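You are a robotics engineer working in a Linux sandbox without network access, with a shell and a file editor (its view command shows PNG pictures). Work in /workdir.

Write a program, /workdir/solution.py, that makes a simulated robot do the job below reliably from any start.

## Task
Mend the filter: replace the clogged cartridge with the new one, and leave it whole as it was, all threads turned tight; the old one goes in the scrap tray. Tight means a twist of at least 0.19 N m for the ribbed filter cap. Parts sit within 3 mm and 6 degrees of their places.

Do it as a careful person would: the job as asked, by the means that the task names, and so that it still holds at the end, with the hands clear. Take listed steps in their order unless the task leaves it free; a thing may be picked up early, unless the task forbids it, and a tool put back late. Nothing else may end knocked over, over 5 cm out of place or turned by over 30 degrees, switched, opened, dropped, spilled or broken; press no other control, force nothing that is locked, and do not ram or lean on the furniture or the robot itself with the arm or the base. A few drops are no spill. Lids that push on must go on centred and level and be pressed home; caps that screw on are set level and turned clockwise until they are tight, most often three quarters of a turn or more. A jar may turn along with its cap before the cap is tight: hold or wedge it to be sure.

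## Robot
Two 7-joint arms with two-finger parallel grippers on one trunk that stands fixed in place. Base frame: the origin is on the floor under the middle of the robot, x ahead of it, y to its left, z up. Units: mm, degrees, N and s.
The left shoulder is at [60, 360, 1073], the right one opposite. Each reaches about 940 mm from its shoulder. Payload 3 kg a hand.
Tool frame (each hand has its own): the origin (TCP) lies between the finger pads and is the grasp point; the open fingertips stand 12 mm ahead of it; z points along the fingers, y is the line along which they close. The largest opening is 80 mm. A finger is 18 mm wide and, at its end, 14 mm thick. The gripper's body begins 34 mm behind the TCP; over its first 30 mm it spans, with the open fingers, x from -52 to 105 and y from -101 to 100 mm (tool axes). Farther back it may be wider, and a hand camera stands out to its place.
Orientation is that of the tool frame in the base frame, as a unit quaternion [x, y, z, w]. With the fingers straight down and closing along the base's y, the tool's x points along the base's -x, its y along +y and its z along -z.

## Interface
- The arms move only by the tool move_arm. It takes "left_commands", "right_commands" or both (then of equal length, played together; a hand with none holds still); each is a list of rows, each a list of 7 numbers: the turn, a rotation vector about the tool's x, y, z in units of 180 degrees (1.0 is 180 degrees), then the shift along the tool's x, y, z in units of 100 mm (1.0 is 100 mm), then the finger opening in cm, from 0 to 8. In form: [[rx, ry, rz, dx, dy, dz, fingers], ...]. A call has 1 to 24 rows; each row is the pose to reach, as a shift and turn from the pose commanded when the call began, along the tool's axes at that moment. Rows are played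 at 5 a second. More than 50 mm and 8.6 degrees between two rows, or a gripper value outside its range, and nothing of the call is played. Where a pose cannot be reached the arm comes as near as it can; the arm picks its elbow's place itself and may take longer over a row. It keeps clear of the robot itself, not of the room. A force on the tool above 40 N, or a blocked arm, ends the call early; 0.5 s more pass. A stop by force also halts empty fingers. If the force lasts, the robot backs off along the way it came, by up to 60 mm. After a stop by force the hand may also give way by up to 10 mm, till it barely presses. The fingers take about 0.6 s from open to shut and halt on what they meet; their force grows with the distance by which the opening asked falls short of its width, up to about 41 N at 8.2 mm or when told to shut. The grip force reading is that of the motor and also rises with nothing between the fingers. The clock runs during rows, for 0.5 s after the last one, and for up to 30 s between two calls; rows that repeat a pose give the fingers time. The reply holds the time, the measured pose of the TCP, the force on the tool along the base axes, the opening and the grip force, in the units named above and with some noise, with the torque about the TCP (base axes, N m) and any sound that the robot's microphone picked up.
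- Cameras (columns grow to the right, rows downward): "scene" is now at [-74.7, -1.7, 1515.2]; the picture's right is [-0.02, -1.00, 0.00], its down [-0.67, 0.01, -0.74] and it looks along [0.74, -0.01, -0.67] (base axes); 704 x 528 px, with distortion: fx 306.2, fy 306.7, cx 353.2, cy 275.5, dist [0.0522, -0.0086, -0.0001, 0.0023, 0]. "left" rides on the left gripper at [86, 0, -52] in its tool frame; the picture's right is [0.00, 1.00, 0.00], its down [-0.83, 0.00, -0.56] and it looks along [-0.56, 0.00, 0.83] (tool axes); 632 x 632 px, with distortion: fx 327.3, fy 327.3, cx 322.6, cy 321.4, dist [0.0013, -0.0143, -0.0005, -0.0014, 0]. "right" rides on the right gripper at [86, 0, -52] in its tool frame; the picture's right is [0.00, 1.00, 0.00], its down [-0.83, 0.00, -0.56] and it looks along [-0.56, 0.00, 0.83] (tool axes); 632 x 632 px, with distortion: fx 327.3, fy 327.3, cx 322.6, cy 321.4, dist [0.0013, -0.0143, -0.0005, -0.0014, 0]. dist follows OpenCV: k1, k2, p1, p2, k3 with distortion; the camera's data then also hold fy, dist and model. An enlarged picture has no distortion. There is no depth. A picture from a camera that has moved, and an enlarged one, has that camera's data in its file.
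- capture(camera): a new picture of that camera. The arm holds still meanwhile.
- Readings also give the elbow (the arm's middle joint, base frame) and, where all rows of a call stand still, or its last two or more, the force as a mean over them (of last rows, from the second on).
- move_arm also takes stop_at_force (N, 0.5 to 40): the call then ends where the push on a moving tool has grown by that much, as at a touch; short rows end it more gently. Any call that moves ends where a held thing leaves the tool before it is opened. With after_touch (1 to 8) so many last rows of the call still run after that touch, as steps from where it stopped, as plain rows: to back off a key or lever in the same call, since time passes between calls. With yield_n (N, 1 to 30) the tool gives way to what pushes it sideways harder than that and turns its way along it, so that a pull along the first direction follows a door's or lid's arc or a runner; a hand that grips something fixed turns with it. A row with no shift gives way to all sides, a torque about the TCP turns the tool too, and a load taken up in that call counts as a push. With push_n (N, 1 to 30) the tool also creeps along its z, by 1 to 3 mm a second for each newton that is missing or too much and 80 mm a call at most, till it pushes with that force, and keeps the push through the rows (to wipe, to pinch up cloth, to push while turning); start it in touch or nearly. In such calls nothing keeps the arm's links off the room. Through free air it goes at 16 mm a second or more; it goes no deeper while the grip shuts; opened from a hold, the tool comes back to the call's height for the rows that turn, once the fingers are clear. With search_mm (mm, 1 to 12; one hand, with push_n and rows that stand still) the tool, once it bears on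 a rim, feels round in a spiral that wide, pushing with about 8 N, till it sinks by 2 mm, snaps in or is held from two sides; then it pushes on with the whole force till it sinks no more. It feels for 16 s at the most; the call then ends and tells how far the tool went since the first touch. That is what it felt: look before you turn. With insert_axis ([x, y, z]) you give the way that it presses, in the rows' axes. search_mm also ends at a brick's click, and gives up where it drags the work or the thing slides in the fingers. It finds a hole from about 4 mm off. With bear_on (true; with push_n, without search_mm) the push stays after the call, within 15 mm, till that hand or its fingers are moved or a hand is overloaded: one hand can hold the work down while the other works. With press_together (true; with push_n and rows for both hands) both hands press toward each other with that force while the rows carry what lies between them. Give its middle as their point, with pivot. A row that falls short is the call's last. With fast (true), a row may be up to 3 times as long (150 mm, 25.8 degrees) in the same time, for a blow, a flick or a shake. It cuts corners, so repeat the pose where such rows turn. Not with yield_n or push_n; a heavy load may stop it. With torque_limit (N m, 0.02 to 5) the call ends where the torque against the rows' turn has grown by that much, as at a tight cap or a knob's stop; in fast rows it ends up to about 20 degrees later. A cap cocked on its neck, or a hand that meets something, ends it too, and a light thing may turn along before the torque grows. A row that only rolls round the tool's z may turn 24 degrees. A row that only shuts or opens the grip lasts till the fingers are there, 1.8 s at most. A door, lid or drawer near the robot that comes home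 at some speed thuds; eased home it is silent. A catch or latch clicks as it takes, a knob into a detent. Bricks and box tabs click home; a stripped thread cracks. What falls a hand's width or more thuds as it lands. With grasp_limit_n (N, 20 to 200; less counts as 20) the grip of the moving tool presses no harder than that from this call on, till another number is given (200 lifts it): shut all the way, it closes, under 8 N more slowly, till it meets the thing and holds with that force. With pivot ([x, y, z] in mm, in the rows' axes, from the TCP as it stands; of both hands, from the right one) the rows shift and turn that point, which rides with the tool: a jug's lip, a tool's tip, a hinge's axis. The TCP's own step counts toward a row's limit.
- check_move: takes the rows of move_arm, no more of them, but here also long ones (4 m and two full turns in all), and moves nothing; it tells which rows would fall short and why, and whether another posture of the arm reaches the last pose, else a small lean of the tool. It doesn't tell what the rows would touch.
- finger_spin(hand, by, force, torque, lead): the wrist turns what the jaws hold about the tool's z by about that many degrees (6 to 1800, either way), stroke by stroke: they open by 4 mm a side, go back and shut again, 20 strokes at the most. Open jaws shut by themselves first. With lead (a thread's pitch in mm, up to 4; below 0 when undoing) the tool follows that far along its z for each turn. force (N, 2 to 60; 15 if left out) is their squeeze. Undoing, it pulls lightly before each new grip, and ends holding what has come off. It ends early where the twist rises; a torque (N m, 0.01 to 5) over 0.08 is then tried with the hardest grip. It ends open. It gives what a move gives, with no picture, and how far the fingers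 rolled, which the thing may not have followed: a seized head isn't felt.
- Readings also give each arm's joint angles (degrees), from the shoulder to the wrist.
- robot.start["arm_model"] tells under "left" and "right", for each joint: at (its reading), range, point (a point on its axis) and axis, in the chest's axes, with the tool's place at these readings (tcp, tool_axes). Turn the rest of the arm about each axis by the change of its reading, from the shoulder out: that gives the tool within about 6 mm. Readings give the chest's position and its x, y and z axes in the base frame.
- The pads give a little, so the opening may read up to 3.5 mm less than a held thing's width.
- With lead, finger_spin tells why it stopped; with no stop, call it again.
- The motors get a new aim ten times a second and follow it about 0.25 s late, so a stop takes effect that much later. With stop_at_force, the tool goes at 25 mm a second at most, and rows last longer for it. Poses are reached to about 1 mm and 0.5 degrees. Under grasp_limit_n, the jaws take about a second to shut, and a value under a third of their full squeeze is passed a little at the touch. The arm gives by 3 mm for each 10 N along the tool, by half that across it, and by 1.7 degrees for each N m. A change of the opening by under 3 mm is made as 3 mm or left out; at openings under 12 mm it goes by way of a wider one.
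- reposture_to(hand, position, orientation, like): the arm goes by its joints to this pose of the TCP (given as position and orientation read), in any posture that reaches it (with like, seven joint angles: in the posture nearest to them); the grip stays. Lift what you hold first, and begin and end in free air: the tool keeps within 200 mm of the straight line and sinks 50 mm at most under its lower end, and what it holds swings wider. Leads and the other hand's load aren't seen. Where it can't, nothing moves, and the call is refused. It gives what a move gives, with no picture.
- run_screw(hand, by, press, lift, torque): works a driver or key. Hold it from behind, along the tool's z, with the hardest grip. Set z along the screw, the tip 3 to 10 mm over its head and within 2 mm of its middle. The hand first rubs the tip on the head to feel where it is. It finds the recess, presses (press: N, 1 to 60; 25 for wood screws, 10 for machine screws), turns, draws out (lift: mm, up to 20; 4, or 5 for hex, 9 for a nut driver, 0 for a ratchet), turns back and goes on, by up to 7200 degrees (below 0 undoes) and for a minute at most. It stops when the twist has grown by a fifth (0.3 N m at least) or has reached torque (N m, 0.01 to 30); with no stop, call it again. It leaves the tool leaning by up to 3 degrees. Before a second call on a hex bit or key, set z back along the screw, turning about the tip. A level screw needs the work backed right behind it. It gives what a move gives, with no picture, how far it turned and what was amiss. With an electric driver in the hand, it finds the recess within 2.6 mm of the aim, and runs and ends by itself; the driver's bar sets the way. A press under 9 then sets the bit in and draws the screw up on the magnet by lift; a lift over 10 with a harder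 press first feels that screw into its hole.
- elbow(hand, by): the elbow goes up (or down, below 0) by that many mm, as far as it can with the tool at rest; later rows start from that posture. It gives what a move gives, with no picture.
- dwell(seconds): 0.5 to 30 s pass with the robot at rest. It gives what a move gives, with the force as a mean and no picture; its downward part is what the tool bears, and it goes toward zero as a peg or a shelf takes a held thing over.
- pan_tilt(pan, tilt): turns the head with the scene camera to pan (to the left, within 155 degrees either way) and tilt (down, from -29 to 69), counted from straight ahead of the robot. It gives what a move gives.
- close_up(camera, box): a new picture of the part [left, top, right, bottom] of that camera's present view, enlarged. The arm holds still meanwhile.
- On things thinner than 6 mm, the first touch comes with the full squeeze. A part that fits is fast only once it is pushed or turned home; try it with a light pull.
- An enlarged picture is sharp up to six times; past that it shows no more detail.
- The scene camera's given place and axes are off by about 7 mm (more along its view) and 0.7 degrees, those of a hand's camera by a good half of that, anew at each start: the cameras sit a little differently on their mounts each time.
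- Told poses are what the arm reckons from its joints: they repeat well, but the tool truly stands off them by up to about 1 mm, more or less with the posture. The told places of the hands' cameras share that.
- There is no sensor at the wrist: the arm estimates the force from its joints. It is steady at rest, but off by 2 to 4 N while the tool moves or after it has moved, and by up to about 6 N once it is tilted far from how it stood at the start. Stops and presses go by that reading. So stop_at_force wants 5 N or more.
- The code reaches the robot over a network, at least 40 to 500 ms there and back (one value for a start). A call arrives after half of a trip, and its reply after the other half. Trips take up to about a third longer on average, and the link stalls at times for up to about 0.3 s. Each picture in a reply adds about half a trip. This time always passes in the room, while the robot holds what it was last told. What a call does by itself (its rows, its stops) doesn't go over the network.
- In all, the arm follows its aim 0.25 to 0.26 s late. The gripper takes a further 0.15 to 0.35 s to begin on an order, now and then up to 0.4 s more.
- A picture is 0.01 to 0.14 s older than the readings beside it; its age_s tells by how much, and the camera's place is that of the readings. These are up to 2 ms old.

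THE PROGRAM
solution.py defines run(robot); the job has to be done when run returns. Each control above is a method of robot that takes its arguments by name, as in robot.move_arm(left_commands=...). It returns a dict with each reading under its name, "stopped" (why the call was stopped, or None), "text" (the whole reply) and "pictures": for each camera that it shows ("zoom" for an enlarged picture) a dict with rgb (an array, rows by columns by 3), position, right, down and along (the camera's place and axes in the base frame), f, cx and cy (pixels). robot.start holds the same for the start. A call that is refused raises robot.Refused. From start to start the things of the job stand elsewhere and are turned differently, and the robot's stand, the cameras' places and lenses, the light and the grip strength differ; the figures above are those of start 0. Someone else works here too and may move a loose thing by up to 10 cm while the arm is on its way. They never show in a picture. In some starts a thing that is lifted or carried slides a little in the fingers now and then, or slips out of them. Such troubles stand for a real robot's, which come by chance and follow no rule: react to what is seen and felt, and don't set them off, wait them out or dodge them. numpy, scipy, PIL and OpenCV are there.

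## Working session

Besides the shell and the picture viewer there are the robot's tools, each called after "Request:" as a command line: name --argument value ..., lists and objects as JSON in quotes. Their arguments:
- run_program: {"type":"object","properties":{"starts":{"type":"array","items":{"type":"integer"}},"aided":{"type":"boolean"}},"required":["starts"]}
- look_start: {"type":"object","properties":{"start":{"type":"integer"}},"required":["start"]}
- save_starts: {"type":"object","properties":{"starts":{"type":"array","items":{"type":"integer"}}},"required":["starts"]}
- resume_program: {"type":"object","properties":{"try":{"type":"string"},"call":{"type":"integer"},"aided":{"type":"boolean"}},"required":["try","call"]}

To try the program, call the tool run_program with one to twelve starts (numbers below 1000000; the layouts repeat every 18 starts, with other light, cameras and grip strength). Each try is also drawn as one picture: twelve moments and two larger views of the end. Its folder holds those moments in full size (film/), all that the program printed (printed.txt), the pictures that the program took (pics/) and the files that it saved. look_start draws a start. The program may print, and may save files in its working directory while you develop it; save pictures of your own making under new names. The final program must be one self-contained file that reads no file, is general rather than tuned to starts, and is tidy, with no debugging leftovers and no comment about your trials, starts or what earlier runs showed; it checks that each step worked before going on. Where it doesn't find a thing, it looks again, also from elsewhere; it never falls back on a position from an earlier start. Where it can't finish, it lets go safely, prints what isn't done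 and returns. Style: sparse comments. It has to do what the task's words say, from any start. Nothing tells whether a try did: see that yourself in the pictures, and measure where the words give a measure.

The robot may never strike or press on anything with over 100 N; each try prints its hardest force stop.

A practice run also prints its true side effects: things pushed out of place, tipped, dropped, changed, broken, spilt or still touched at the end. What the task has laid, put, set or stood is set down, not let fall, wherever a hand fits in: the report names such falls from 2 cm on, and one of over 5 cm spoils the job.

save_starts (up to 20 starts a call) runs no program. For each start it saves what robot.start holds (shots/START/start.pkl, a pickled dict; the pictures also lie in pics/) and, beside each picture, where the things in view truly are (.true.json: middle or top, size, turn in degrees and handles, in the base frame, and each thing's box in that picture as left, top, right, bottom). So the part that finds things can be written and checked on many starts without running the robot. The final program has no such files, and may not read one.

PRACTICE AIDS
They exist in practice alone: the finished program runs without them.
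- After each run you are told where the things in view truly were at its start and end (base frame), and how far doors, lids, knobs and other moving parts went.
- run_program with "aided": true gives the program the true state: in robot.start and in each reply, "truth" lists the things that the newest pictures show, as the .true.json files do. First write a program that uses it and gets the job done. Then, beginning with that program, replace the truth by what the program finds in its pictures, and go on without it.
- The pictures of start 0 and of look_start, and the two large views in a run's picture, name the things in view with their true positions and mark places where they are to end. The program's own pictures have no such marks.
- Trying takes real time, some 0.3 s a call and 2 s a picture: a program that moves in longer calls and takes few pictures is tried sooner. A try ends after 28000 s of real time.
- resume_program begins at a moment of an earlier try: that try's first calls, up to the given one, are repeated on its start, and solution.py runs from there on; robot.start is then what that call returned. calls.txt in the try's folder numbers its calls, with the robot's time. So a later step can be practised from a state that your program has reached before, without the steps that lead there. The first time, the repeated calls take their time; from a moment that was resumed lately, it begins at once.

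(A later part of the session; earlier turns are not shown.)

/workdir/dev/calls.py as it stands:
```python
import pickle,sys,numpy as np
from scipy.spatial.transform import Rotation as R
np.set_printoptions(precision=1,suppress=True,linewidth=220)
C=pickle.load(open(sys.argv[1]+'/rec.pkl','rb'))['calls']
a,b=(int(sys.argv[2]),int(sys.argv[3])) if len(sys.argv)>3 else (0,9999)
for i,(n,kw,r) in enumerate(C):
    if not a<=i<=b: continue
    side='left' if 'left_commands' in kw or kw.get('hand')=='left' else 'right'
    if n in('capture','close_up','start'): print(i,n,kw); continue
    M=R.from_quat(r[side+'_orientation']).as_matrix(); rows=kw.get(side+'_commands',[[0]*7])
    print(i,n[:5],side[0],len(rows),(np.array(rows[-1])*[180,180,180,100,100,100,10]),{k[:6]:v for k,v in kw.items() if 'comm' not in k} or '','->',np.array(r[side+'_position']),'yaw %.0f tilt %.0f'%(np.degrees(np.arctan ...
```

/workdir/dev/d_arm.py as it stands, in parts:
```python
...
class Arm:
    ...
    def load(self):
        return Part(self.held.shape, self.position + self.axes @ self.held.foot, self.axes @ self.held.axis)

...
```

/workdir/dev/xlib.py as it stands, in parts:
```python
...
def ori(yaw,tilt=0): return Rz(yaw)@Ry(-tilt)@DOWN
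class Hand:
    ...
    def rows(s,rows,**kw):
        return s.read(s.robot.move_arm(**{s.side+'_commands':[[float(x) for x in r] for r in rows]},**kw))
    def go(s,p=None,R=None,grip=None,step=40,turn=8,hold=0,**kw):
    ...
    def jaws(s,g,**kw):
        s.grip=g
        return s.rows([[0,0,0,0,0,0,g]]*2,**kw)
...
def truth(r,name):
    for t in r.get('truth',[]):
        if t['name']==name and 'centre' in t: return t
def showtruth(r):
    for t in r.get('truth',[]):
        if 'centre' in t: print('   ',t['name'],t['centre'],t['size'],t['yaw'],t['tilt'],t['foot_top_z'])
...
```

```bash
cd /workdir && sed -i 's/np.degrees(np.arccos(-M\[2,2\]))/np.degrees(np.arccos(min(1,-M[2,2])))/; s/yaw %.0f tilt/yaw %.1f tilt/' dev/calls.py && python3 dev/calls.py runs/013_start13 197 323 x | grep -v dwell| cut -c1-190; python3 - <<'E'
import pickle
C=pickle.load(open('/workdir/runs/013_start13/rec.pkl','rb'))['calls']
for i in range(300,323): r=C[i][2]; print(i,C[i][0],r['clock'],r['right_joint angles'],r['right_ft_torque'],r['right_grip_force'],r['stopped'])
print(C[306][2]['text'])
E
```

```text
197 move_ r 13 [-0.1  0.   0.   0.1  0.1 45.1 77.5] {'stop_a': 9} -> [684.8   8.3 906. ] yaw 30.6 tilt 0 w 77.5 F [-0.2, -0.2, 1.0] Tz -0.04  
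198 move_ r 2 [ 0.   0.   0.   0.   0.   0.  77.5]  -> [684.8   8.3 906.1] yaw 30.6 tilt 0 w 77.5 F [-0.2, -0.2, 0.9] Tz -0.03  
199 move_ r 7 [  -0.    -0.  -123.8    0.     0.     0.    77.5]  -> [684.4   8.  907. ] yaw 154.3 tilt 0 w 77.5 F [0.8, -0.2, 0.2] Tz -0.21  
200 move_ r 4 [ 0.  -0.1  0.  -0.   0.1 -0.1 77.5]  -> [684.2   8.  906.9] yaw 154.2 tilt 0 w 77.5 F [0.7, -0.2, 0.3] Tz -0.21  
201 move_ r 2 [0. 0. 0. 0. 0. 0. 0.]  -> [684.3   8.4 906.9] yaw 154.2 tilt 0 w 53.1 F [1.1, -0.2, -0.2] Tz -0.19  
202 move_ r 4 [ 0.  0.  0. -0. -0.  1.  0.]  -> [684.3   8.4 906.9] yaw 154.2 tilt 0 w 53.1 F [0.9, -0.4, 2.2] Tz -0.21  
205 move_ r 11 [  0.    0.  150.    0.    0.    1.2   0. ] {'torque': 0.4} -> [685.3   8.  905.3] yaw 4.0 tilt 0 w 53.1 F [2.6, 1.9, 2.4] Tz -0.26  
208 move_ r 2 [ 0.   0.   0.   0.   0.   0.  77.5]  -> [685.3   8.1 905.3] yaw 3.8 tilt 0 w 77.0 F [-0.9, 0.1, 0.2] Tz -0.29  
209 move_ r 8 [  -0.    -0.  -148.4    0.     0.     0.    77.5]  -> [684.9   8.  903.7] yaw 152.9 tilt 0 w 77.0 F [-0.1, 0.4, -0.2] Tz -0.1  
210 move_ r 4 [ 0.   0.   0.  -0.  -0.  -1.  77.5]  -> [684.8   8.  905.1] yaw 152.8 tilt 0 w 77.0 F [-0.9, 1.0, 0.6] Tz -0.19  
211 move_ r 2 [0. 0. 0. 0. 0. 0. 0.]  -> [684.8   8.1 905.1] yaw 152.8 tilt 0 w 52.9 F [-1.1, 0.6, 0.4] Tz -0.17  
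212 move_ r 4 [ 0.  0.  0. -0. -0.  1.  0.]  -> [684.8   8.1 905.1] yaw 152.8 tilt 0 w 52.9 F [-1.0, 0.7, 0.4] Tz -0.19  
215 move_ r 11 [  0.    0.  150.    0.    0.    1.2   0. ] {'torque': 0.4} -> [684.6   8.2 903. ] yaw 2.6 tilt 0 w 52.9 F [0.2, 0.1, 0.3] Tz -0.17  
218 move_ r 2 [ 0.   0.   0.   0.   0.   0.  77.5]  -> [684.6   8.2 903. ] yaw 2.6 tilt 0 w 77.7 F [0.0, -0.1, 0.2] Tz -0.13  
219 move_ r 8 [  -0.    -0.  -149.3    0.     0.     0.    77.5]  -> [684.9   7.7 903.2] yaw 152.3 tilt 0 w 77.7 F [-1.1, 1.1, -1.0] Tz 0.04  
220 move_ r 4 [ 0.   0.   0.  -0.  -0.  -1.  77.5]  -> [685.    7.6 904.4] yaw 152.1 tilt 0 w 77.7 F [-1.3, -0.2, -2.2] Tz 0.12  
221 move_ r 2 [0. 0. 0. 0. 0. 0. 0.]  -> [685.1   7.9 904.4] yaw 152.1 tilt 0 w 52.7 F [3.0, 0.6, -1.8] Tz 0.12  
222 move_ r 4 [ 0.  0.  0. -0. -0.  1.  0.]  -> [685.1   7.9 904.4] yaw 152.1 tilt 0 w 52.7 F [2.3, 0.2, -0.7] Tz 0.1  
225 move_ r 11 [  0.    0.  150.    0.    0.    1.2   0. ] {'torque': 0.4} -> [684.6   8.2 902.7] yaw 1.9 tilt 0 w 52.7 F [1.0, -0.3, 3.5] Tz -0.04  
228 move_ r 2 [ 0.   0.   0.   0.   0.   0.  77.5]  -> [684.2   7.6 902.1] yaw 2.1 tilt 0 w 77.7 F [0.4, -0.6, 0.4] Tz -0.16  
229 move_ r 8 [  -0.    -0.  -149.8    0.     0.     0.    77.5]  -> [684.6   8.4 901.4] yaw 152.0 tilt 0 w 77.7 F [-0.5, 0.4, -0.1] Tz -0.1  
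230 move_ r 4 [ 0.   0.   0.  -0.  -0.  -1.  77.5]  -> [684.3   8.4 902.4] yaw 151.8 tilt 0 w 77.7 F [0.1, 0.9, 0.4] Tz -0.06  
231 move_ r 2 [0. 0. 0. 0. 0. 0. 0.]  -> [684.3   8.4 902.3] yaw 151.8 tilt 0 w 52.7 F [0.6, 0.8, 0.5] Tz -0.07  
232 move_ r 4 [ 0.  0.  0. -0. -0.  1.  0.]  -> [684.3   8.4 902.3] yaw 151.8 tilt 0 w 52.7 F [0.6, 0.8, 0.5] Tz -0.08  
235 move_ r 11 [  0.    0.  150.    0.    0.    1.2   0. ] {'torque': 0.4} -> [685.3   8.1 900.9] yaw 1.6 tilt 0 w 52.7 F [4.1, 2.9, 1.2] Tz -0.15  
238 move_ r 2 [ 0.   0.   0.   0.   0.   0.  77.5]  -> [685.4   8.1 900.9] yaw 1.3 tilt 0 w 77.5 F [-0.1, -0.2, 1.2] Tz -0.17  
239 move_ r 8 [  -0.    -0.  -150.2    0.     0.     0.    77.5]  -> [685.1   8.  900.7] yaw 152.3 tilt 0 w 77.5 F [-0.6, 0.2, 0.8] Tz -0.29  
240 move_ r 4 [ 0.   0.   0.  -0.  -0.  -1.  77.5]  -> [685.    8.3 901.7] yaw 152.1 tilt 0 w 77.5 F [0.7, -0.4, 0.2] Tz -0.22  
241 move_ r 2 [0. 0. 0. 0. 0. 0. 0.]  -> [684.9   8.1 901.7] yaw 152.1 tilt 0 w 52.9 F [0.8, -0.7, 0.5] Tz -0.23  
242 move_ r 4 [ 0.  0.  0. -0. -0.  1.  0.]  -> [684.9   8.1 901.7] yaw 152.1 tilt 0 w 52.9 F [0.6, -1.0, 2.9] Tz -0.25  
245 move_ r 11 [  0.    0.  150.    0.    0.    1.2   0. ] {'torque': 0.4} -> [684.9   8.2 900.2] yaw 1.9 tilt 0 w 52.7 F [-1.3, 0.9, 4.7] Tz -0.09  
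248 move_ r 2 [ 0.   0.   0.   0.   0.   0.  77.5]  -> [684.7   8.1 899.1] yaw 1.8 tilt 0 w 77.7 F [-0.7, 0.0, 1.5] Tz -0.11  
249 move_ r 8 [  -0.    -0.  -149.8    0.     0.     0.    77.5]  -> [684.6   8.3 899.7] yaw 152.1 tilt 0 w 77.7 F [0.2, -1.0, 0.2] Tz -0.06  
250 move_ r 4 [ 0.   0.   0.  -0.  -0.  -1.  77.5]  -> [684.6   8.5 900.4] yaw 151.9 tilt 0 w 77.7 F [0.2, -1.0, -0.4] Tz -0.18  
251 move_ r 2 [0. 0. 0. 0. 0. 0. 0.]  -> [684.6   8.5 900.4] yaw 151.9 tilt 0 w 52.7 F [0.1, -0.9, -0.5] Tz -0.19  
252 move_ r 4 [ 0.  0.  0. -0. -0.  1.  0.]  -> [684.6   8.5 900.4] yaw 151.9 tilt 0 w 52.7 F [0.0, -1.2, 2.0] Tz -0.22  
255 move_ r 18 [ 0.   0.  50.   0.   0.   0.4  0. ] {'torque': 0.3} -> [684.9   8.7 899.9] yaw 101.9 tilt 0 w 52.7 F [0.6, 2.0, 3.4] Tz -0.16  
256 move_ r 18 [ 0.   0.  50.   0.   0.   0.4  0. ] {'torque': 0.3} -> [685.1   8.6 899.4] yaw 52.0 tilt 0 w 52.7 F [3.7, 3.3, 2.0] Tz -0.07  
257 move_ r 18 [ 0.   0.  50.   0.   0.   0.4  0. ] {'torque': 0.3} -> [685.2   8.2 898.9] yaw 2.2 tilt 0 w 52.7 F [3.8, 2.8, 2.1] Tz -0.19  
260 move_ r 2 [ 0.   0.   0.   0.   0.   0.  77.5]  -> [685.3   8.2 898.9] yaw 2.1 tilt 0 w 77.7 F [0.4, 0.5, 0.1] Tz -0.21  
261 move_ r 8 [  -0.    -0.  -149.6    0.     0.     0.    77.5]  -> [684.1   7.5 898.3] yaw 151.6 tilt 0 w 77.7 F [-0.3, -0.7, -0.4] Tz -0.1  
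262 move_ r 4 [ 0.   0.   0.  -0.  -0.  -1.  77.5]  -> [684.1   7.8 899.4] yaw 151.4 tilt 0 w 77.7 F [-0.2, -0.6, -1.0] Tz -0.21  
263 move_ r 2 [0. 0. 0. 0. 0. 0. 0.]  -> [684.3   8.3 899.5] yaw 151.4 tilt 0 w 52.4 F [-0.7, -1.0, -1.2] Tz -0.17  
264 move_ r 4 [ 0.  0.  0. -0. -0.  1.  0.]  -> [684.3   8.3 899.5] yaw 151.4 tilt 0 w 52.4 F [-0.7, -1.4, 1.3] Tz -0.18  
267 move_ r 18 [ 0.   0.  50.   0.   0.   0.4  0. ] {'torque': 0.3} -> [684.7   8.8 899. ] yaw 115.6 tilt 0 w 52.4 F [0.2, 1.4, -0.3] Tz -0.07  stopped in row 13 (right hand)
272 move_ r 2 [0. 0. 2. 0. 0. 0. 0.]  -> [684.7   8.8 899. ] yaw 113.9 tilt 0 w 52.4 F [0.3, -0.1, -0.2] Tz -0.13  
275 move_ r 2 [0. 0. 2. 0. 0. 0. 0.]  -> [684.7   8.8 898.9] yaw 111.8 tilt 0 w 52.4 F [0.6, -1.3, -0.9] Tz -0.18  
278 move_ r 2 [0. 0. 2. 0. 0. 0. 0.]  -> [684.8   8.8 898.9] yaw 109.7 tilt 0 w 52.4 F [-0.3, -0.7, 0.2] Tz -0.27  
281 move_ r 2 [0. 0. 2. 0. 0. 0. 0.]  -> [684.8   8.8 898.9] yaw 107.8 tilt 0 w 52.4 F [-1.2, 0.3, 0.6] Tz -0.14  
284 move_ r 2 [0. 0. 2. 0. 0. 0. 0.]  -> [684.8   8.8 898.9] yaw 105.9 tilt 0 w 52.4 F [0.6, 0.2, 0.4] Tz -0.08  
287 move_ r 2 [0. 0. 2. 0. 0. 0. 0.]  -> [684.8   8.8 898.9] yaw 103.9 tilt 0 w 52.4 F [-0.7, 0.6, 1.4] Tz -0.09  
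290 move_ r 2 [0. 0. 2. 0. 0. 0. 0.]  -> [684.8   8.8 898.8] yaw 101.9 tilt 0 w 52.4 F [0.0, 0.4, 0.7] Tz -0.14  
293 move_ r 2 [0. 0. 2. 0. 0. 0. 0.]  -> [684.8   8.8 898.8] yaw 99.9 tilt 0 w 52.4 F [1.3, -1.5, 0.3] Tz 0.11  
294 move_ r 2 [ 0.   0.   0.   0.   0.   0.  77.5]  -> [684.9   8.8 898.8] yaw 99.9 tilt 0 w 77.5 F [1.3, -1.4, 0.2] Tz 0.08  
295 move_ r 4 [ -0.   -0.  -59.2   0.    0.    0.   77.5]  -> [684.4   9.  898.5] yaw 159.3 tilt 0 w 77.5 F [0.0, 0.2, -0.9] Tz -0.11  
296 move_ r 4 [ 0.  -0.1 -0.   0.2  0.8  0.8 77.5]  -> [684.5   8.2 898.6] yaw 159.1 tilt 0 w 77.5 F [-0.3, -0.5, -0.7] Tz 0.1  
297 move_ r 2 [0. 0. 0. 0. 0. 0. 0.]  -> [684.6   8.4 898.3] yaw 159.1 tilt 0 w 52.7 F [-0.5, 0.9, 0.8] Tz 0.01  
298 move_ r 4 [ 0.  0.  0. -0. -0.  1.  0.]  -> [684.6   8.4 898.3] yaw 159.1 tilt 0 w 52.7 F [-0.6, 0.6, 3.2] Tz 0.02  
301 move_ r 18 [ 0.   0.  50.   0.   0.   0.4  0. ] {'torque': 0.3} -> [684.9   8.3 897.8] yaw 109.1 tilt 0 w 52.7 F [0.5, 2.1, 2.3] Tz 0.02  
302 move_ r 18 [ 0.   0.  50.   0.   0.   0.4  0. ] {'torque': 0.3} -> [685.    8.6 897.1] yaw 59.0 tilt 0 w 52.7 F [0.3, 3.1, 4.2] Tz -0.02  
303 move_ r 18 [ 0.   0.  50.   0.   0.   0.4  0. ] {'torque': 0.3} -> [685.    8.5 896.9] yaw 34.9 tilt 0 w 52.7 F [0.4, 1.0, 0.6] Tz -0.42  stopped in row 9 (right hand):
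308 move_ r 2 [0. 0. 2. 0. 0. 0. 0.]  -> [685.1   8.5 896.9] yaw 34.2 tilt 0 w 52.4 F [0.3, 0.3, 0.0] Tz 0.18  
311 move_ r 2 [0. 0. 2. 0. 0. 0. 0.]  -> [685.1   8.4 896.9] yaw 32.0 tilt 0 w 52.4 F [-0.1, 0.2, -0.6] Tz 0.21  
314 move_ r 2 [0. 0. 2. 0. 0. 0. 0.]  -> [685.1   8.4 896.9] yaw 29.9 tilt 0 w 52.4 F [-0.2, -0.1, 0.1] Tz 0.16  
317 move_ r 2 [0. 0. 2. 0. 0. 0. 0.]  -> [685.1   8.4 896.9] yaw 29.4 tilt 0 w 52.4 F [0.6, -1.1, 0.4] Tz 0.87  
320 move_ r 2 [ 0.  0.  0.  0.  0.  0. 80.]  -> [685.    8.5 896.9] yaw 27.3 tilt 0 w 79.6 F [-0.9, 0.1, 0.7] Tz -0.18  
323 move_ r 7 [  0.    0.    0.    0.2   0.2 -50.   80. ]  -> [684.8   7.9 947. ] yaw 27.3 tilt 0 w 79.6 F [0.2, -0.2, -1.4] Tz -0.19  
300 dwell 586.8 [8.5, 46.5, 29.7, 80.9, -24.8, 59.3, -115.9] [-0.15, 0.11, 0.03] 33.5 None
301 move_arm 591.0 [14.5, 44.4, 21.2, 81.3, -17.3, 57.7, -69.6] [0.24, 0.16, 0.02] 32.7 None
302 move_arm 595.1 [20.9, 43.0, 12.6, 81.6, -9.9, 56.6, -23.3] [0.09, 0.0, -0.02] 33.0 None
303 move_arm 598.1 [24.0, 42.6, 8.4, 81.7, -6.4, 56.3, -1.1] [0.31, 0.15, -0.42] 32.3 stopped in row 9 (right hand): the torque grew by the amount asked; the commanded pose is now the measured one
304 dwell 599.5 [24.0, 42.7, 8.4, 81.7, -6.5, 56.3, -1.1] [0.28, 0.18, -0.43] 32.7 None
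305 dwell 600.9 [24.0, 42.7, 8.4, 81.7, -6.5, 56.3, -1.1] [0.28, 0.18, -0.38] 32.2 None
306 dwell 602.2 [24.0, 42.7, 8.4, 81.7, -6.5, 56.3, -1.2] [0.28, 0.18, -0.38] 33.4 None
307 dwell 603.6 [24.0, 42.7, 8.4, 81.7, -6.5, 56.3, -1.2] [0.27, 0.17, -0.35] 32.5 None
308 move_arm 604.6 [24.2, 42.6, 8.2, 81.7, -6.4, 56.3, -0.4] [0.13, 0.18, 0.18] 32.5 None
309 dwell 606.0 [24.2, 42.6, 8.2, 81.7, -6.4, 56.3, -0.3] [0.12, 0.17, 0.18] 32.5 None
310 dwell 607.4 [24.2, 42.6, 8.2, 81.7, -6.4, 56.3, -0.3] [0.11, 0.17, 0.16] 32.5 None
311 move_arm 608.3 [24.5, 42.6, 7.8, 81.7, -6.1, 56.3, 1.7] [0.24, 0.19, 0.21] 32.8 None
312 dwell 609.7 [24.5, 42.6, 7.8, 81.7, -6.1, 56.3, 1.7] [0.24, 0.19, 0.22] 33.0 None
313 dwell 611.1 [24.5, 42.6, 7.8, 81.7, -6.1, 56.3, 1.7] [0.23, 0.18, 0.2] 32.4 None
314 move_arm 612.0 [24.8, 42.6, 7.4, 81.7, -5.8, 56.2, 3.7] [0.16, 0.18, 0.16] 32.7 None
315 dwell 613.4 [24.8, 42.6, 7.4, 81.7, -5.8, 56.2, 3.7] [0.15, 0.18, 0.14] 33.2 None
316 dwell 614.8 [24.8, 42.6, 7.4, 81.7, -5.8, 56.2, 3.7] [0.15, 0.18, 0.15] 32.9 None
317 move_arm 615.7 [24.8, 42.6, 7.4, 81.7, -5.8, 56.2, 4.1] [0.24, 0.31, 0.87] 32.2 None
318 dwell 617.1 [24.9, 42.6, 7.3, 81.7, -5.8, 56.2, 4.2] [0.24, 0.3, 0.95] 32.2 None
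319 dwell 618.5 [24.9, 42.5, 7.3, 81.8, -5.8, 56.2, 4.2] [0.23, 0.29, 0.8] 32.2 None
320 move_arm 619.8 [25.1, 42.5, 7.0, 81.8, -5.5, 56.2, 6.1] [0.1, 0.02, -0.18] 0.0 None
321 dwell 621.2 [25.1, 42.5, 7.0, 81.8, -5.5, 56.2, 6.1] [0.11, 0.01, -0.18] 0.0 None
322 dwell 622.6 [25.1, 42.5, 7.0, 81.8, -5.5, 56.2, 6.1] [0.11, 0.02, -0.17] 0.0 None
clock: 602.2
left_position: [399.2, 348.9, 1120.4]
left_orientation: [0.001, 1.0, 0.002, 0.0]
left_wrist_force: [0.0, 0.7, -2.4]
left_mean force: [0.04, 0.73, -2.37]
left_ft_torque: [-0.12, -0.08, 0.15]
left_grip_width: 38.6
left_grip_force: 0.0
left_joint angles: [-12.3, -40.8, 11.9, 147.9, 8.0, 72.5, -5.8]
left_elbow: [-78.1, 312.0, 1365.0]
right_position: [685.0, 8.5, 896.9]
right_orientation: [-0.301, 0.954, 0.002, -0.003]
right_wrist_force: [0.1, -0.6, -0.3]
right_mean force: [0.19, -0.55, -0.31]
right_ft_torque: [0.28, 0.18, -0.38]
right_grip_width: 52.4
right_grip_force: 33.4
right_joint angles: [24.0, 42.7, 8.4, 81.7, -6.5, 56.3, -1.2]
right_elbow: [304.9, -237.2, 1250.2]
chest position: [0.0, 0.1, 1073.0]
chest axes: [[1.0, 0.0, 0.0], [0.0, 1.0, 0.0], [0.0, 0.0, 1.0]]
head pan, tilt: [9.6, 44.9]
```

View /workdir/runs/013_start13/film.png

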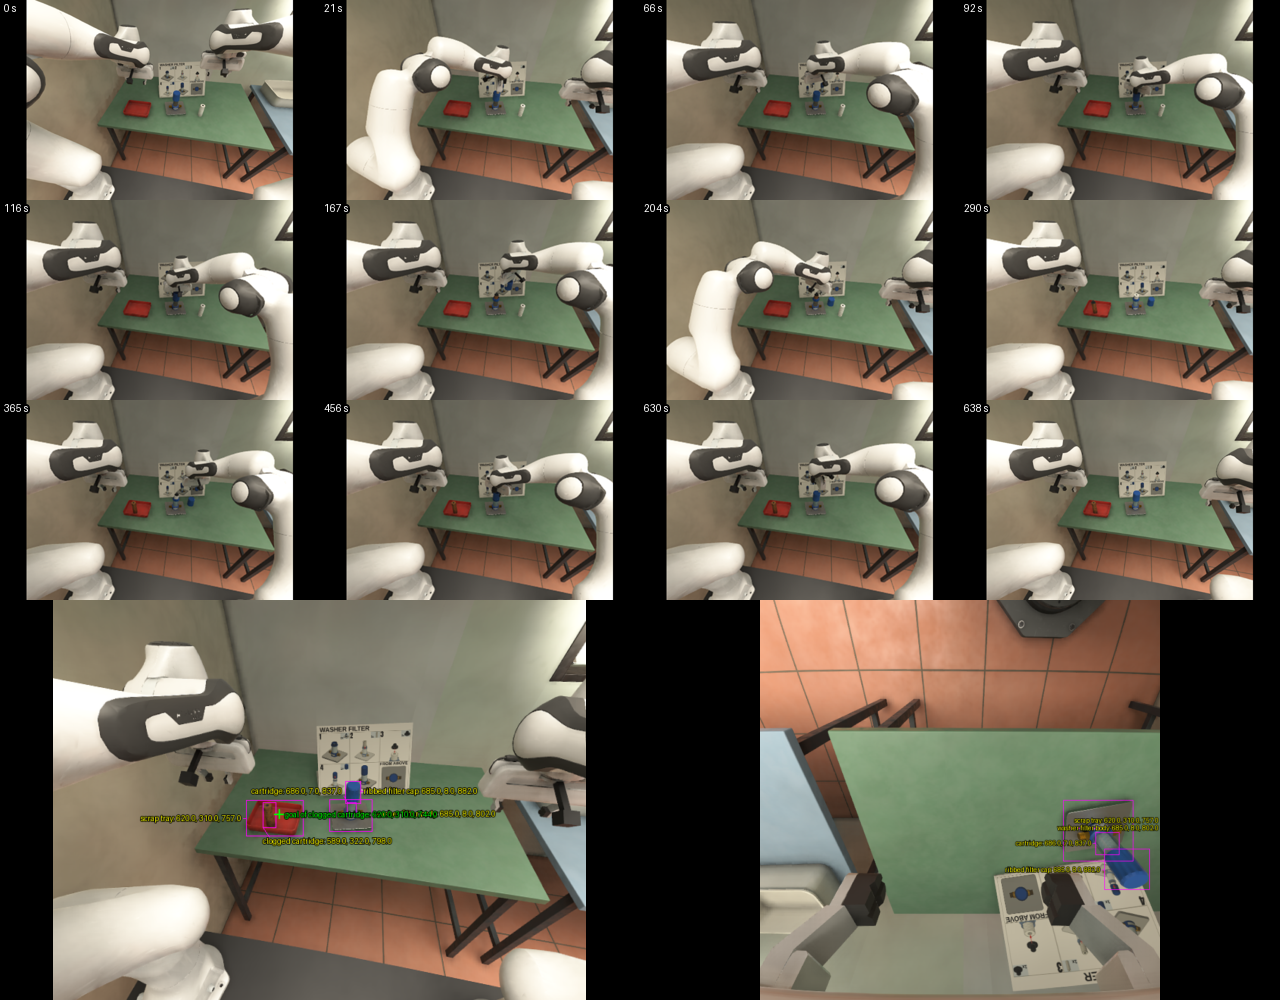

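```bash
cd /workdir && cat > dev/x2.py <<'E'
B='washer filter body'
def run(robot):
    h=Hand(robot,'right'); L=Hand(robot,'left')
    c=np.array(truth(robot.start,B)['centre'][:2])
    L.go([420,340,1120],hold=2)
    h.go([*c,1000],ori(50),hold=1); h.go([*c,897.5],ori(50),hold=2)
    yaw=lambda:math.degrees(math.atan2(-h.R[0,1],h.R[1,1]))
    h.jaws(0); print('w',h.width,h.gf,h.T[2])
    def steps(d,n):
        y0=yaw(); o=[]
        for k in range(n):
            h.rows([[0,0,d/180,0,0,d/36000*3,0]]*2); o.append('%.1f:%.2f'%(y0-yaw(),h.T[2]))
        print(d,' '.join(o))
    steps(-3,15)
    h.jaws(7); h.jaws(0,grasp_limit_n=20); print('w',h.width,h.gf,h.T[2])
    steps(3,21)
    h.jaws(7); r=robot.capture(camera='right'); showtruth(r)
E
cat dev/xlib.py dev/x2.py > solution.py
```

```text
(no output)
```

Request:
run_program --starts '[1,2,3,4]' --aided true

```text
start 1: the program ran to its end; ended at 55 s after 44 calls; force stops 0; side effects: none; picture: runs/014_start1/film.png
truly, at the start (base frame, mm): washer filter body middle [578.0, -100.0, 802.0], turned -73.0 degrees; cartridge middle [604.0, -290.0, 794.0], turned -173.0 degrees; ribbed filter cap middle [578.0, -100.0, 882.0], turned -73.0 degrees; clogged cartridge middle [578.0, -100.0, 837.0], turned -73.0 degrees; scrap tray top [620.0, 260.0, 744.0], turned -90.0 degrees; scrap tray middle [620.0, 260.0, 757.0], turned -90.0 degrees
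truly, at the end (base frame, mm): washer filter body middle [578.0, -100.0, 802.0], turned -73.0 degrees; cartridge middle [604.0, -290.0, 794.0], turned -173.0 degrees; ribbed filter cap middle [578.0, -100.0, 882.0], turned -73.0 degrees; clogged cartridge middle [578.0, -100.0, 837.0], turned -73.0 degrees; scrap tray top [620.0, 260.0, 744.0], turned -90.0 degrees; filter leaflet middle [850.0, -213.0, 873.0], turned -93.0 degrees; scrap tray middle [620.0, 260.0, 757.0], turned -90.0 degrees
w 54.4 25.4 -0.08
-3 -2.2:-0.47 -5.1:-0.27 -8.4:-0.37 -11.4:-0.38 -14.2:-0.29 -17.5:-0.41 -20.7:-0.33 -23.7:-0.17 -27.0:-0.20 -29.7:0.02 -32.7:-0.06 -35.7:-0.02 -38.8:-0.10 -41.9:-0.13 -44.9:-0.09
w 54.4 20.0 -0.13
3 3.0:-0.09 6.1:0.11 9.2:-0.02 11.8:-0.02 14.9:0.03 17.9:-0.02 20.9:0.01 23.9:0.08 26.8:0.08 29.7:0.24 32.7:0.16 35.6:0.26 38.5:0.19 41.6:0.28 44.5:0.29 46.9:0.58 49.8:0.60 53.3:0.42 56.5:0.19 59.3:0.17 62.5:0.00
    washer filter body [578.0, -100.0, 802.0] [160.0, 150.0, 125.0] -73.0 0 [740.0, 865.0]
    cartridge [604.0, -290.0, 794.0] [34.0, 34.0, 108.0] -173.0 0 [740.0, 848.0]
    ribbed filter cap [578.0, -100.0, 882.0] [54.0, 54.0, 66.0] -73.0 0 [849.0, 915.0]
    clogged cartridge [578.0, -100.0, 837.0] [34.0, 34.0, 108.0] -73.0 0 [783.0, 891.0]
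    filter leaflet [850.0, -213.0, 873.0] [420.0, 193.0, 265.0] -93.0 0 [740.0, 1005.0]
    scrap tray [620.0, 260.0, 757.0] [200.0, 150.0, 35.0] -90.0 0 [740.0, 775.0]

start 2: the program ran to its end; ended at 61 s after 44 calls; force stops 0; side effects: none; picture: runs/014_start2/film.png
truly, at the start (base frame, mm): washer filter body middle [676.0, -34.0, 802.0], turned -95.0 degrees; cartridge middle [772.0, -208.0, 794.0], turned 131.0 degrees; ribbed filter cap middle [676.0, -34.0, 882.0], turned -95.0 degrees; clogged cartridge middle [676.0, -34.0, 837.0], turned -95.0 degrees; scrap tray top [720.0, 210.0, 744.0], turned -90.0 degrees; scrap tray middle [720.0, 210.0, 757.0], turned -90.0 degrees
truly, at the end (base frame, mm): washer filter body middle [676.0, -34.0, 802.0], turned -95.0 degrees; cartridge middle [772.0, -208.0, 794.0], turned 131.0 degrees; ribbed filter cap middle [676.0, -34.0, 882.0], turned -95.0 degrees; clogged cartridge middle [676.0, -34.0, 837.0], turned -95.0 degrees; scrap tray top [720.0, 210.0, 744.0], turned -90.0 degrees; scrap tray middle [720.0, 210.0, 757.0], turned -90.0 degrees; filter leaflet middle [1070.0, -170.0, 873.0], turned -76.0 degrees
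w 54.1 25.0 -0.01
-3 -2.5:-0.34 -5.5:-0.24 -8.3:-0.16 -11.7:-0.26 -14.6:-0.09 -17.8:-0.07 -20.9:-0.01 -23.8:-0.06 -26.9:0.11 -30.0:0.03 -32.8:-0.03 -36.0:0.02 -38.8:0.09 -42.0:-0.10 -44.9:-0.08
w 54.1 19.9 0.0
3 2.6:-0.07 5.7:-0.19 8.6:-0.08 11.8:-0.07 14.7:0.05 17.8:0.08 20.6:0.07 23.6:0.10 26.5:0.09 29.7:0.08 32.3:-0.02 35.5:0.13 38.3:0.22 41.3:0.26 44.2:0.28 46.9:0.38 50.5:0.27 53.6:0.22 55.5:0.73 58.7:0.38 61.4:0.70
    washer filter body [676.0, -34.0, 802.0] [160.0, 150.0, 125.0] -95.0 0 [740.0, 865.0]
    cartridge [772.0, -208.0, 794.0] [34.0, 34.0, 108.0] 131.0 0 [740.0, 848.0]
    ribbed filter cap [676.0, -34.0, 882.0] [54.0, 54.0, 66.0] -95.0 0 [849.0, 915.0]
    clogged cartridge [676.0, -34.0, 837.0] [34.0, 34.0, 108.0] -95.0 0 [783.0, 891.0]
    scrap tray [720.0, 210.0, 757.0] [200.0, 150.0, 35.0] -90.0 0 [740.0, 775.0]
    filter leaflet [1070.0, -170.0, 873.0] [420.0, 193.0, 265.0] -76.0 0 [740.0, 1005.0]

start 3: the program ran to its end; ended at 57 s after 44 calls; force stops 0; side effects: none; picture: runs/014_start3/film.png
truly, at the start (base frame, mm): washer filter body middle [759.0, -148.0, 802.0], turned -152.0 degrees; cartridge middle [719.0, -304.0, 794.0], turned 58.0 degrees; ribbed filter cap middle [759.0, -148.0, 882.0], turned -152.0 degrees; clogged cartridge middle [759.0, -148.0, 837.0], turned -152.0 degrees; scrap tray top [720.0, 260.0, 744.0], turned -90.0 degrees; scrap tray middle [720.0, 260.0, 757.0], turned -90.0 degrees
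truly, at the end (base frame, mm): washer filter body middle [758.0, -149.0, 802.0], turned -153.0 degrees; cartridge middle [719.0, -304.0, 794.0], turned 58.0 degrees; ribbed filter cap middle [758.0, -149.0, 882.0], turned -153.0 degrees; clogged cartridge middle [758.0, -149.0, 837.0], turned -153.0 degrees; scrap tray top [720.0, 260.0, 744.0], turned -90.0 degrees; filter leaflet middle [1088.0, -149.0, 873.0], turned -101.0 degrees; scrap tray middle [720.0, 260.0, 757.0], turned -90.0 degrees
w 53.7 34.0 0.0
-3 -2.3:-0.36 -5.2:-0.35 -8.4:-0.40 -11.7:-0.29 -14.5:-0.25 -17.8:-0.04 -20.6:-0.13 -23.7:-0.11 -26.9:-0.14 -30.0:-0.08 -32.7:-0.05 -35.7:0.04 -39.1:-0.05 -41.9:-0.04 -44.9:-0.11
w 53.7 20.5 -0.1
3 3.2:-0.11 6.1:-0.09 8.9:-0.16 12.2:-0.07 15.1:-0.03 17.9:-0.04 20.8:0.06 23.7:0.09 26.7:0.08 29.9:0.14 32.4:0.18 35.5:0.19 38.5:0.31 41.6:0.24 44.4:0.22 47.6:0.13 51.0:-0.04 52.7:0.78 55.3:0.87 58.3:0.85 61.7:0.84
    washer filter body [758.0, -149.0, 802.0] [160.0, 150.0, 125.0] -153.0 0 [740.0, 865.0]
    cartridge [719.0, -304.0, 794.0] [34.0, 34.0, 108.0] 58.0 0 [740.0, 848.0]
    ribbed filter cap [758.0, -149.0, 882.0] [54.0, 54.0, 66.0] -153.0 0 [849.0, 915.0]
    clogged cartridge [758.0, -149.0, 837.0] [34.0, 34.0, 108.0] -153.0 0 [783.0, 891.0]
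    filter leaflet [1088.0, -149.0, 873.0] [420.0, 193.0, 265.0] -101.0 0 [740.0, 1005.0]
    scrap tray [720.0, 260.0, 757.0] [200.0, 150.0, 35.0] -90.0 0 [740.0, 775.0]

start 4: the program crashed; ended at 0 s after 1 calls; force stops 0; side effects: none; picture: runs/014_start4/film.png
truly, at the start (base frame, mm): washer filter body middle [751.0, 17.0, 802.0], turned -137.0 degrees; cartridge middle [592.0, -7.0, 794.0], turned -3.0 degrees; ribbed filter cap middle [751.0, 17.0, 882.0], turned -137.0 degrees; clogged cartridge middle [751.0, 17.0, 837.0], turned -137.0 degrees; scrap tray top [720.0, 310.0, 744.0], turned -90.0 degrees; scrap tray middle [720.0, 310.0, 757.0], turned -90.0 degrees
truly, at the end (base frame, mm): washer filter body middle [751.0, 17.0, 802.0], turned -137.0 degrees; cartridge middle [592.0, -7.0, 794.0], turned -3.0 degrees; ribbed filter cap middle [751.0, 17.0, 882.0], turned -137.0 degrees; clogged cartridge middle [751.0, 17.0, 837.0], turned -137.0 degrees; scrap tray top [720.0, 310.0, 744.0], turned -90.0 degrees; scrap tray middle [720.0, 310.0, 757.0], turned -90.0 degrees
Traceback (most recent call last):
  File "solution.py", line 53, in run
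    L.go([420,340,1120],hold=2)
    ~~~~^^^^^^^^^^^^^^^^^^^^^^^
  File "solution.py", line 30, in go
    r=s.rows(rows+[rows[-1]]*hold,**kw)
  File "solution.py", line 21, in rows
    return s.read(s.robot.move_arm(**{s.side+'_commands':[[float(x) for x in r] for r in rows]},**kw))
                  ~~~~~~~~~~~~~~~~^^^^^^^^^^^^^^^^^^^^^^^^^^^^^^^^^^^^^^^^^^^^^^^^^^^^^^^^^^^^^^^^^^^
Refused: 8.01 is not a number from 0 to 8
```

```bash
ls -la --time-style=full-iso /workdir/runs/*/printed.txt | tail -4
```

```text
-rw-r--r-- 1 agent agent  944 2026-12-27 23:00:57.738758261 +0000 /workdir/runs/014_start1/printed.txt
-rw-r--r-- 1 agent agent  937 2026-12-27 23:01:11.442726381 +0000 /workdir/runs/014_start2/printed.txt
-rw-r--r-- 1 agent agent  947 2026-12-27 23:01:04.178726034 +0000 /workdir/runs/014_start3/printed.txt
-rw-r--r-- 1 agent agent  910 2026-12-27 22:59:30.758721568 +0000 /workdir/runs/014_start4/printed.txt
```

```bash
cd /workdir && python3 dev/calls.py runs/013_start13 0 170 | grep -E '^[0-9]+ (move_|repos) l' | cut -c1-200 | sed 's/F \[.*\] Tz//'
```

```text
2 move_ l 9 [  0.    0.    0.  133.  100.  -34.9  80. ]  -> [ 400.3  349.8 1120. ] yaw 0.1 tilt 0 w 80.0  0.02 [  3 -39  -1 147   0  71   2] 
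4 move_ l 20 [   0.     0.    30.  -255.8 -334.   136.6   80. ]  -> [656.4  16.2 983.5] yaw -29.8 tilt 0 w 80.0  0.15 [19 29 13 90 -7 60  4] 
6 move_ l 14 [ -0.1  -0.1 -55.4 -29.7   5.7  22.3  80. ]  -> [684.7   6.4 961.2] yaw 25.4 tilt 0 w 80.0  0.08 [26 36  3 82 -2 61 56] 
8 move_ l 24 [ -0.  -0. 108.   0.  -0.   0.  80.]  -> [684.3   6.2 961.1] yaw -82.6 tilt 0 w 80.0  0.01 [ 13  37  21  82 -14  62 -45] 
9 move_ l 13 [-0.  0. 52. -0.  0.  0. 80.]  -> [684.5   6.2 961.2] yaw -134.5 tilt 0 w 80.0  0.04 [  7  39  29  81 -20  63 -94] 
11 move_ l 18 [-24.8 -10.3 -73.7  -4.4 -16.3   8.7  80. ]  -> [670.3  14.2 953.1] yaw -57.3 tilt 25 w 80.0  0.07 [ 15  26  14 110 -15  19 -19] 
13 move_ l 9 [ -4.5 -16.7 -29.8   9.1  -5.2   6.7  80. ]  -> [664.3  17.8 941.8] yaw -29.6 tilt 42 w 80.0  -0.01 [ 30  26  -2 120 -10  -9   9] 
15 move_ l 4 [ 0.   0.   0.  -6.5  0.  -7.3 80. ]  -> [664.1  18.1 951.6] yaw -29.6 tilt 42 w 80.0  -0.15 [ 29  25  -1 120 -10  -8   9] 
16 move_ l 21 [ -10.8   41.1  -28.2  180.1  158.8 -388.4   80. ]  -> [ 398.7  350.1 1119.3] yaw -0.0 tilt 0 w 80.0  0.1 [ -8 -40   8 148   5  72  -3] 
94 move_ l 22 [   0.    -0.    29.4 -285.2 -342.2  183.6   80. ]  -> [683.9   8.2 934.9] yaw -29.3 tilt 0 w 80.0  0.08 [ 12  40  22  83 -16  60   9] 
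96 move_ l 19 [-0.  -0.1 80.1 -2.  -0.6 15.3 80. ]  -> [685.5   5.9 920. ] yaw -109.5 tilt 0 w 80.0  0.07 [  2  45  36  82 -28  61 -65] 
98 move_ l 19 [  0.2   1.2 -80.1   0.1  -0.2  -5.7  57.3]  -> [685.6   6.5 925.1] yaw -29.3 tilt 1 w 57.0  0.16 [ 13  41  21  82 -16  60   9] 
100 move_ l 13 [ 0.  -0.  -0.  -0.8 -0.5 45.  57.3] {'stop_a': 9} -> [685.6   6.8 880.2] yaw -29.3 tilt 1 w 57.0  0.13 [ 13  44  20  83 -17  56   9] 
101 move_ l 2 [0. 0. 0. 0. 0. 0. 0.]  -> [685.7   6.9 880.3] yaw -29.3 tilt 1 w 32.9  0.13 [ 13  44  20  83 -17  56   9] 
102 move_ l 6 [ -0.   -0.    0.    0.2   0.1 -12.    0. ] {'stop_a': 12} -> [685.6   6.5 892.4] yaw -29.3 tilt 1 w 32.9  0.09 [ 13  43  20  83 -17  57   9] 
103 move_ l 10 [ -0.   -0.    0.    1.4   0.8 -88.    0. ]  -> [685.4   5.9 980.2] yaw -29.3 tilt 1 w 32.9  0.04 [ 12  38  23  79 -16  66   8] 
104 move_ l 4 [-0.  -0.   0.   0.  -0.4 -5.6  0. ]  -> [685.2   6.  985.8] yaw -29.3 tilt 1 w 32.9  0.04 [ 12  37  23  79 -16  67   8] 
105 move_ l 16 [  0.8  -1.  -25.3 238.6 229.5   5.8   0. ]  -> [590.6 322.9 987. ] yaw -4.4 tilt 0 w 32.9  -0.02 [-10   3  15 128  -1  48   0] 
106 move_ l 7 [  0.    0.   -0.1   0.6   0.1 120.3   0. ]  -> [590.  323.5 866.3] yaw -4.4 tilt 0 w 32.9  0.14 [ -9  16  12 131  -6  32   4] 
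108 move_ l 4 [-0.4  1.1 -0.1  0.2 -0.  -0.1  0. ]  -> [590.1 323.5 866.4] yaw -3.9 tilt 1 w 32.9  0.21 [ -9  16  12 130  -7  33   5] 
109 move_ l 7 [ 0.  -0.   0.  -0.3 -0.1 19.1  0. ] {'stop_a': 7} -> [589.9 323.2 847.4] yaw -3.9 tilt 1 w 32.9  0.07 [ -8  19  12 130  -8  31   5] 
110 move_ l 14 [ 0.  -0.   0.  -0.2 -0.1 14.1  0. ] {'stop_a': 6} -> [590.7 323.5 841.3] yaw -3.9 tilt 1 w 32.7  0.09 [ -8  20  11 130  -8  30   6] stopped in row 8 (left hand): 
111 move_ l 2 [ 0.   0.   0.   0.   0.   0.  57.3]  -> [589.6 323.3 841.4] yaw -3.9 tilt 1 w 57.7  0.08 [ -8  20  11 130  -8  30   6] 
112 move_ l 6 [  0.   -0.    0.    0.6   0.3 -50.   57.3]  -> [589.7 323.4 891.3] yaw -3.9 tilt 1 w 57.7  0.01 [ -9  13  13 130  -5  36   4] 
113 move_ l 4 [  0.   -0.    0.    0.8  -0.1 -10.   57.3]  -> [588.9 323.2 900.7] yaw -3.9 tilt 1 w 57.7  0.08 [ -9  12  13 130  -5  38   3] 
114 move_ l 14 [   0.3   -0.7   -3.9  193.5   14.9 -216.5   57.3]  -> [ 400.7  348.8 1120.8] yaw -0.5 tilt 0 w 57.7  0.06 [ -8 -39   8 147   5  72  -3] 
139 move_ l 22 [   0.1   -0.1   29.3 -285.3 -341.   184.4   57.3]  -> [684.    7.5 934.5] yaw -29.5 tilt 0 w 57.7  0.15 [ 12  39  21  83 -16  59   8] 
141 move_ l 19 [ 0.1 -0.1 80.  -2.3 -0.7 14.8 57.3]  -> [685.6   5.6 920.1] yaw -109.7 tilt 0 w 57.7  0.07 [  2  45  35  82 -28  61 -65] 
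143 move_ l 4 [-0.  -0.   0.  -0.6 -0.2 -9.9 57.3]  -> [684.9   5.4 929.9] yaw -109.7 tilt 0 w 57.7  0.1 [  2  44  36  82 -27  62 -65] 
144 move_ l 24 [  -0.    -0.  -105.5  267.4 -195.1    0.1   57.3]  -> [590.8 321.8 929.9] yaw -4.1 tilt 0 w 57.7  0.14 [-15   9  19 130  -4  41   3] 
145 move_ l 4 [-0.  -0.  -0.  -0.1  0.3  7.  57.3]  -> [590.8 322.9 922.8] yaw -4.2 tilt 0 w 57.7  0.13 [-15  10  19 130  -5  40   3] 
147 move_ l 19 [ 0.   0.  80.   1.  -0.3 14.9 57.3]  -> [589.8 322.5 908.2] yaw -83.8 tilt 0 w 57.7  -0.01 [-26  12  29 130 -10  38 -72] 
149 move_ l 19 [ -7.3  -6.9 -79.7   0.2  -0.9  -8.9  39. ]  -> [589.  322.5 917.4] yaw -4.2 tilt 9 w 38.6  0.08 [-15   8  19 137  -8  25   6] 
151 move_ l 13 [ 0.   0.  -0.   7.2 -0.8 44.4 39. ] {'stop_a': 9} -> [589.5 322.3 872. ] yaw -4.2 tilt 9 w 38.6  0.18 [-13  14  16 137 -14  19  11] 
152 move_ l 2 [0. 0. 0. 0. 0. 0. 0.]  -> [589.5 322.3 871.9] yaw -4.2 tilt 9 w 14.5  0.19 [-13  14  16 137 -14  19  11] 
153 move_ l 6 [  0.   -0.    0.   -1.9   0.2 -11.8   0. ] {'stop_a': 12} -> [589.1 322.5 883.7] yaw -4.0 tilt 9 w 14.5  0.07 [-14  12  17 137 -12  21   9] 
154 move_ l 5 [  0.   -0.    0.   -4.5   0.6 -27.6   0. ]  -> [588.9 322.7 912.1] yaw -4.0 tilt 9 w 14.5  0.12 [-15   8  18 137  -9  25   6] 
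155 move_ l 4 [  0.   -0.    0.   -4.6   0.7 -29.8   0. ]  -> [588.9 322.1 942.1] yaw -4.0 tilt 9 w 14.5  0.02 [-15   4  19 137  -5  29   4] 
156 move_ l 16 [   5.5   -1.    24.9 -118.7 -308.9   12.8    0. ]  -> [685.6   6.2 942.9] yaw -29.3 tilt 10 w 14.5  0.1 [  7  35  26  93 -20  45  11] 
157 move_ l 4 [-0.  -0.   0.1  2.6  0.  15.7  0. ]  -> [685.5   6.2 927.3] yaw -29.3 tilt 10 w 14.5  0.13 [  7  36  25  93 -20  43  12] 
159 move_ l 4 [-0.7 -0.9  0.2 -0.2  0.8 -0.3  0. ]  -> [686.5   6.6 927.1] yaw -29.8 tilt 11 w 14.5  0.15 [  8  36  25  94 -21  42  12] 
160 move_ l 5 [ 0.   0.   0.   1.9 -0.1  9.9  0. ] {'stop_a': 7} -> [686.9   6.7 917.4] yaw -29.8 tilt 11 w 14.5  0.07 [  8  37  24  94 -22  41  12] 
161 move_ l 14 [ 0.   0.   0.   2.7 -0.1 14.1  0. ] {'stop_a': 6} -> [686.4   6.5 911. ] yaw -29.8 tilt 11 w 14.5  0.03 [  8  37  24  94 -22  40  13] stopped in row 10 (left hand)
162 move_ l 2 [ 0.  0.  0.  0.  0.  0. 39.]  -> [686.5   6.5 911. ] yaw -29.8 tilt 11 w 38.6  0.03 [  8  37  24  94 -22  40  13] 
163 move_ l 6 [  0.    0.    0.   -9.5   0.5 -49.1  39. ]  -> [686.1   6.7 960.7] yaw -29.8 tilt 11 w 38.6  0.05 [  7  33  25  94 -20  45  11] 
164 move_ l 21 [  -2.3   10.8  -29.7  381.6  157.5 -234.1   39. ]  -> [ 399.   349.  1120.5] yaw -0.1 tilt 0 w 38.6  0.04 [-12 -40  12 147   8  72  -5] 
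```

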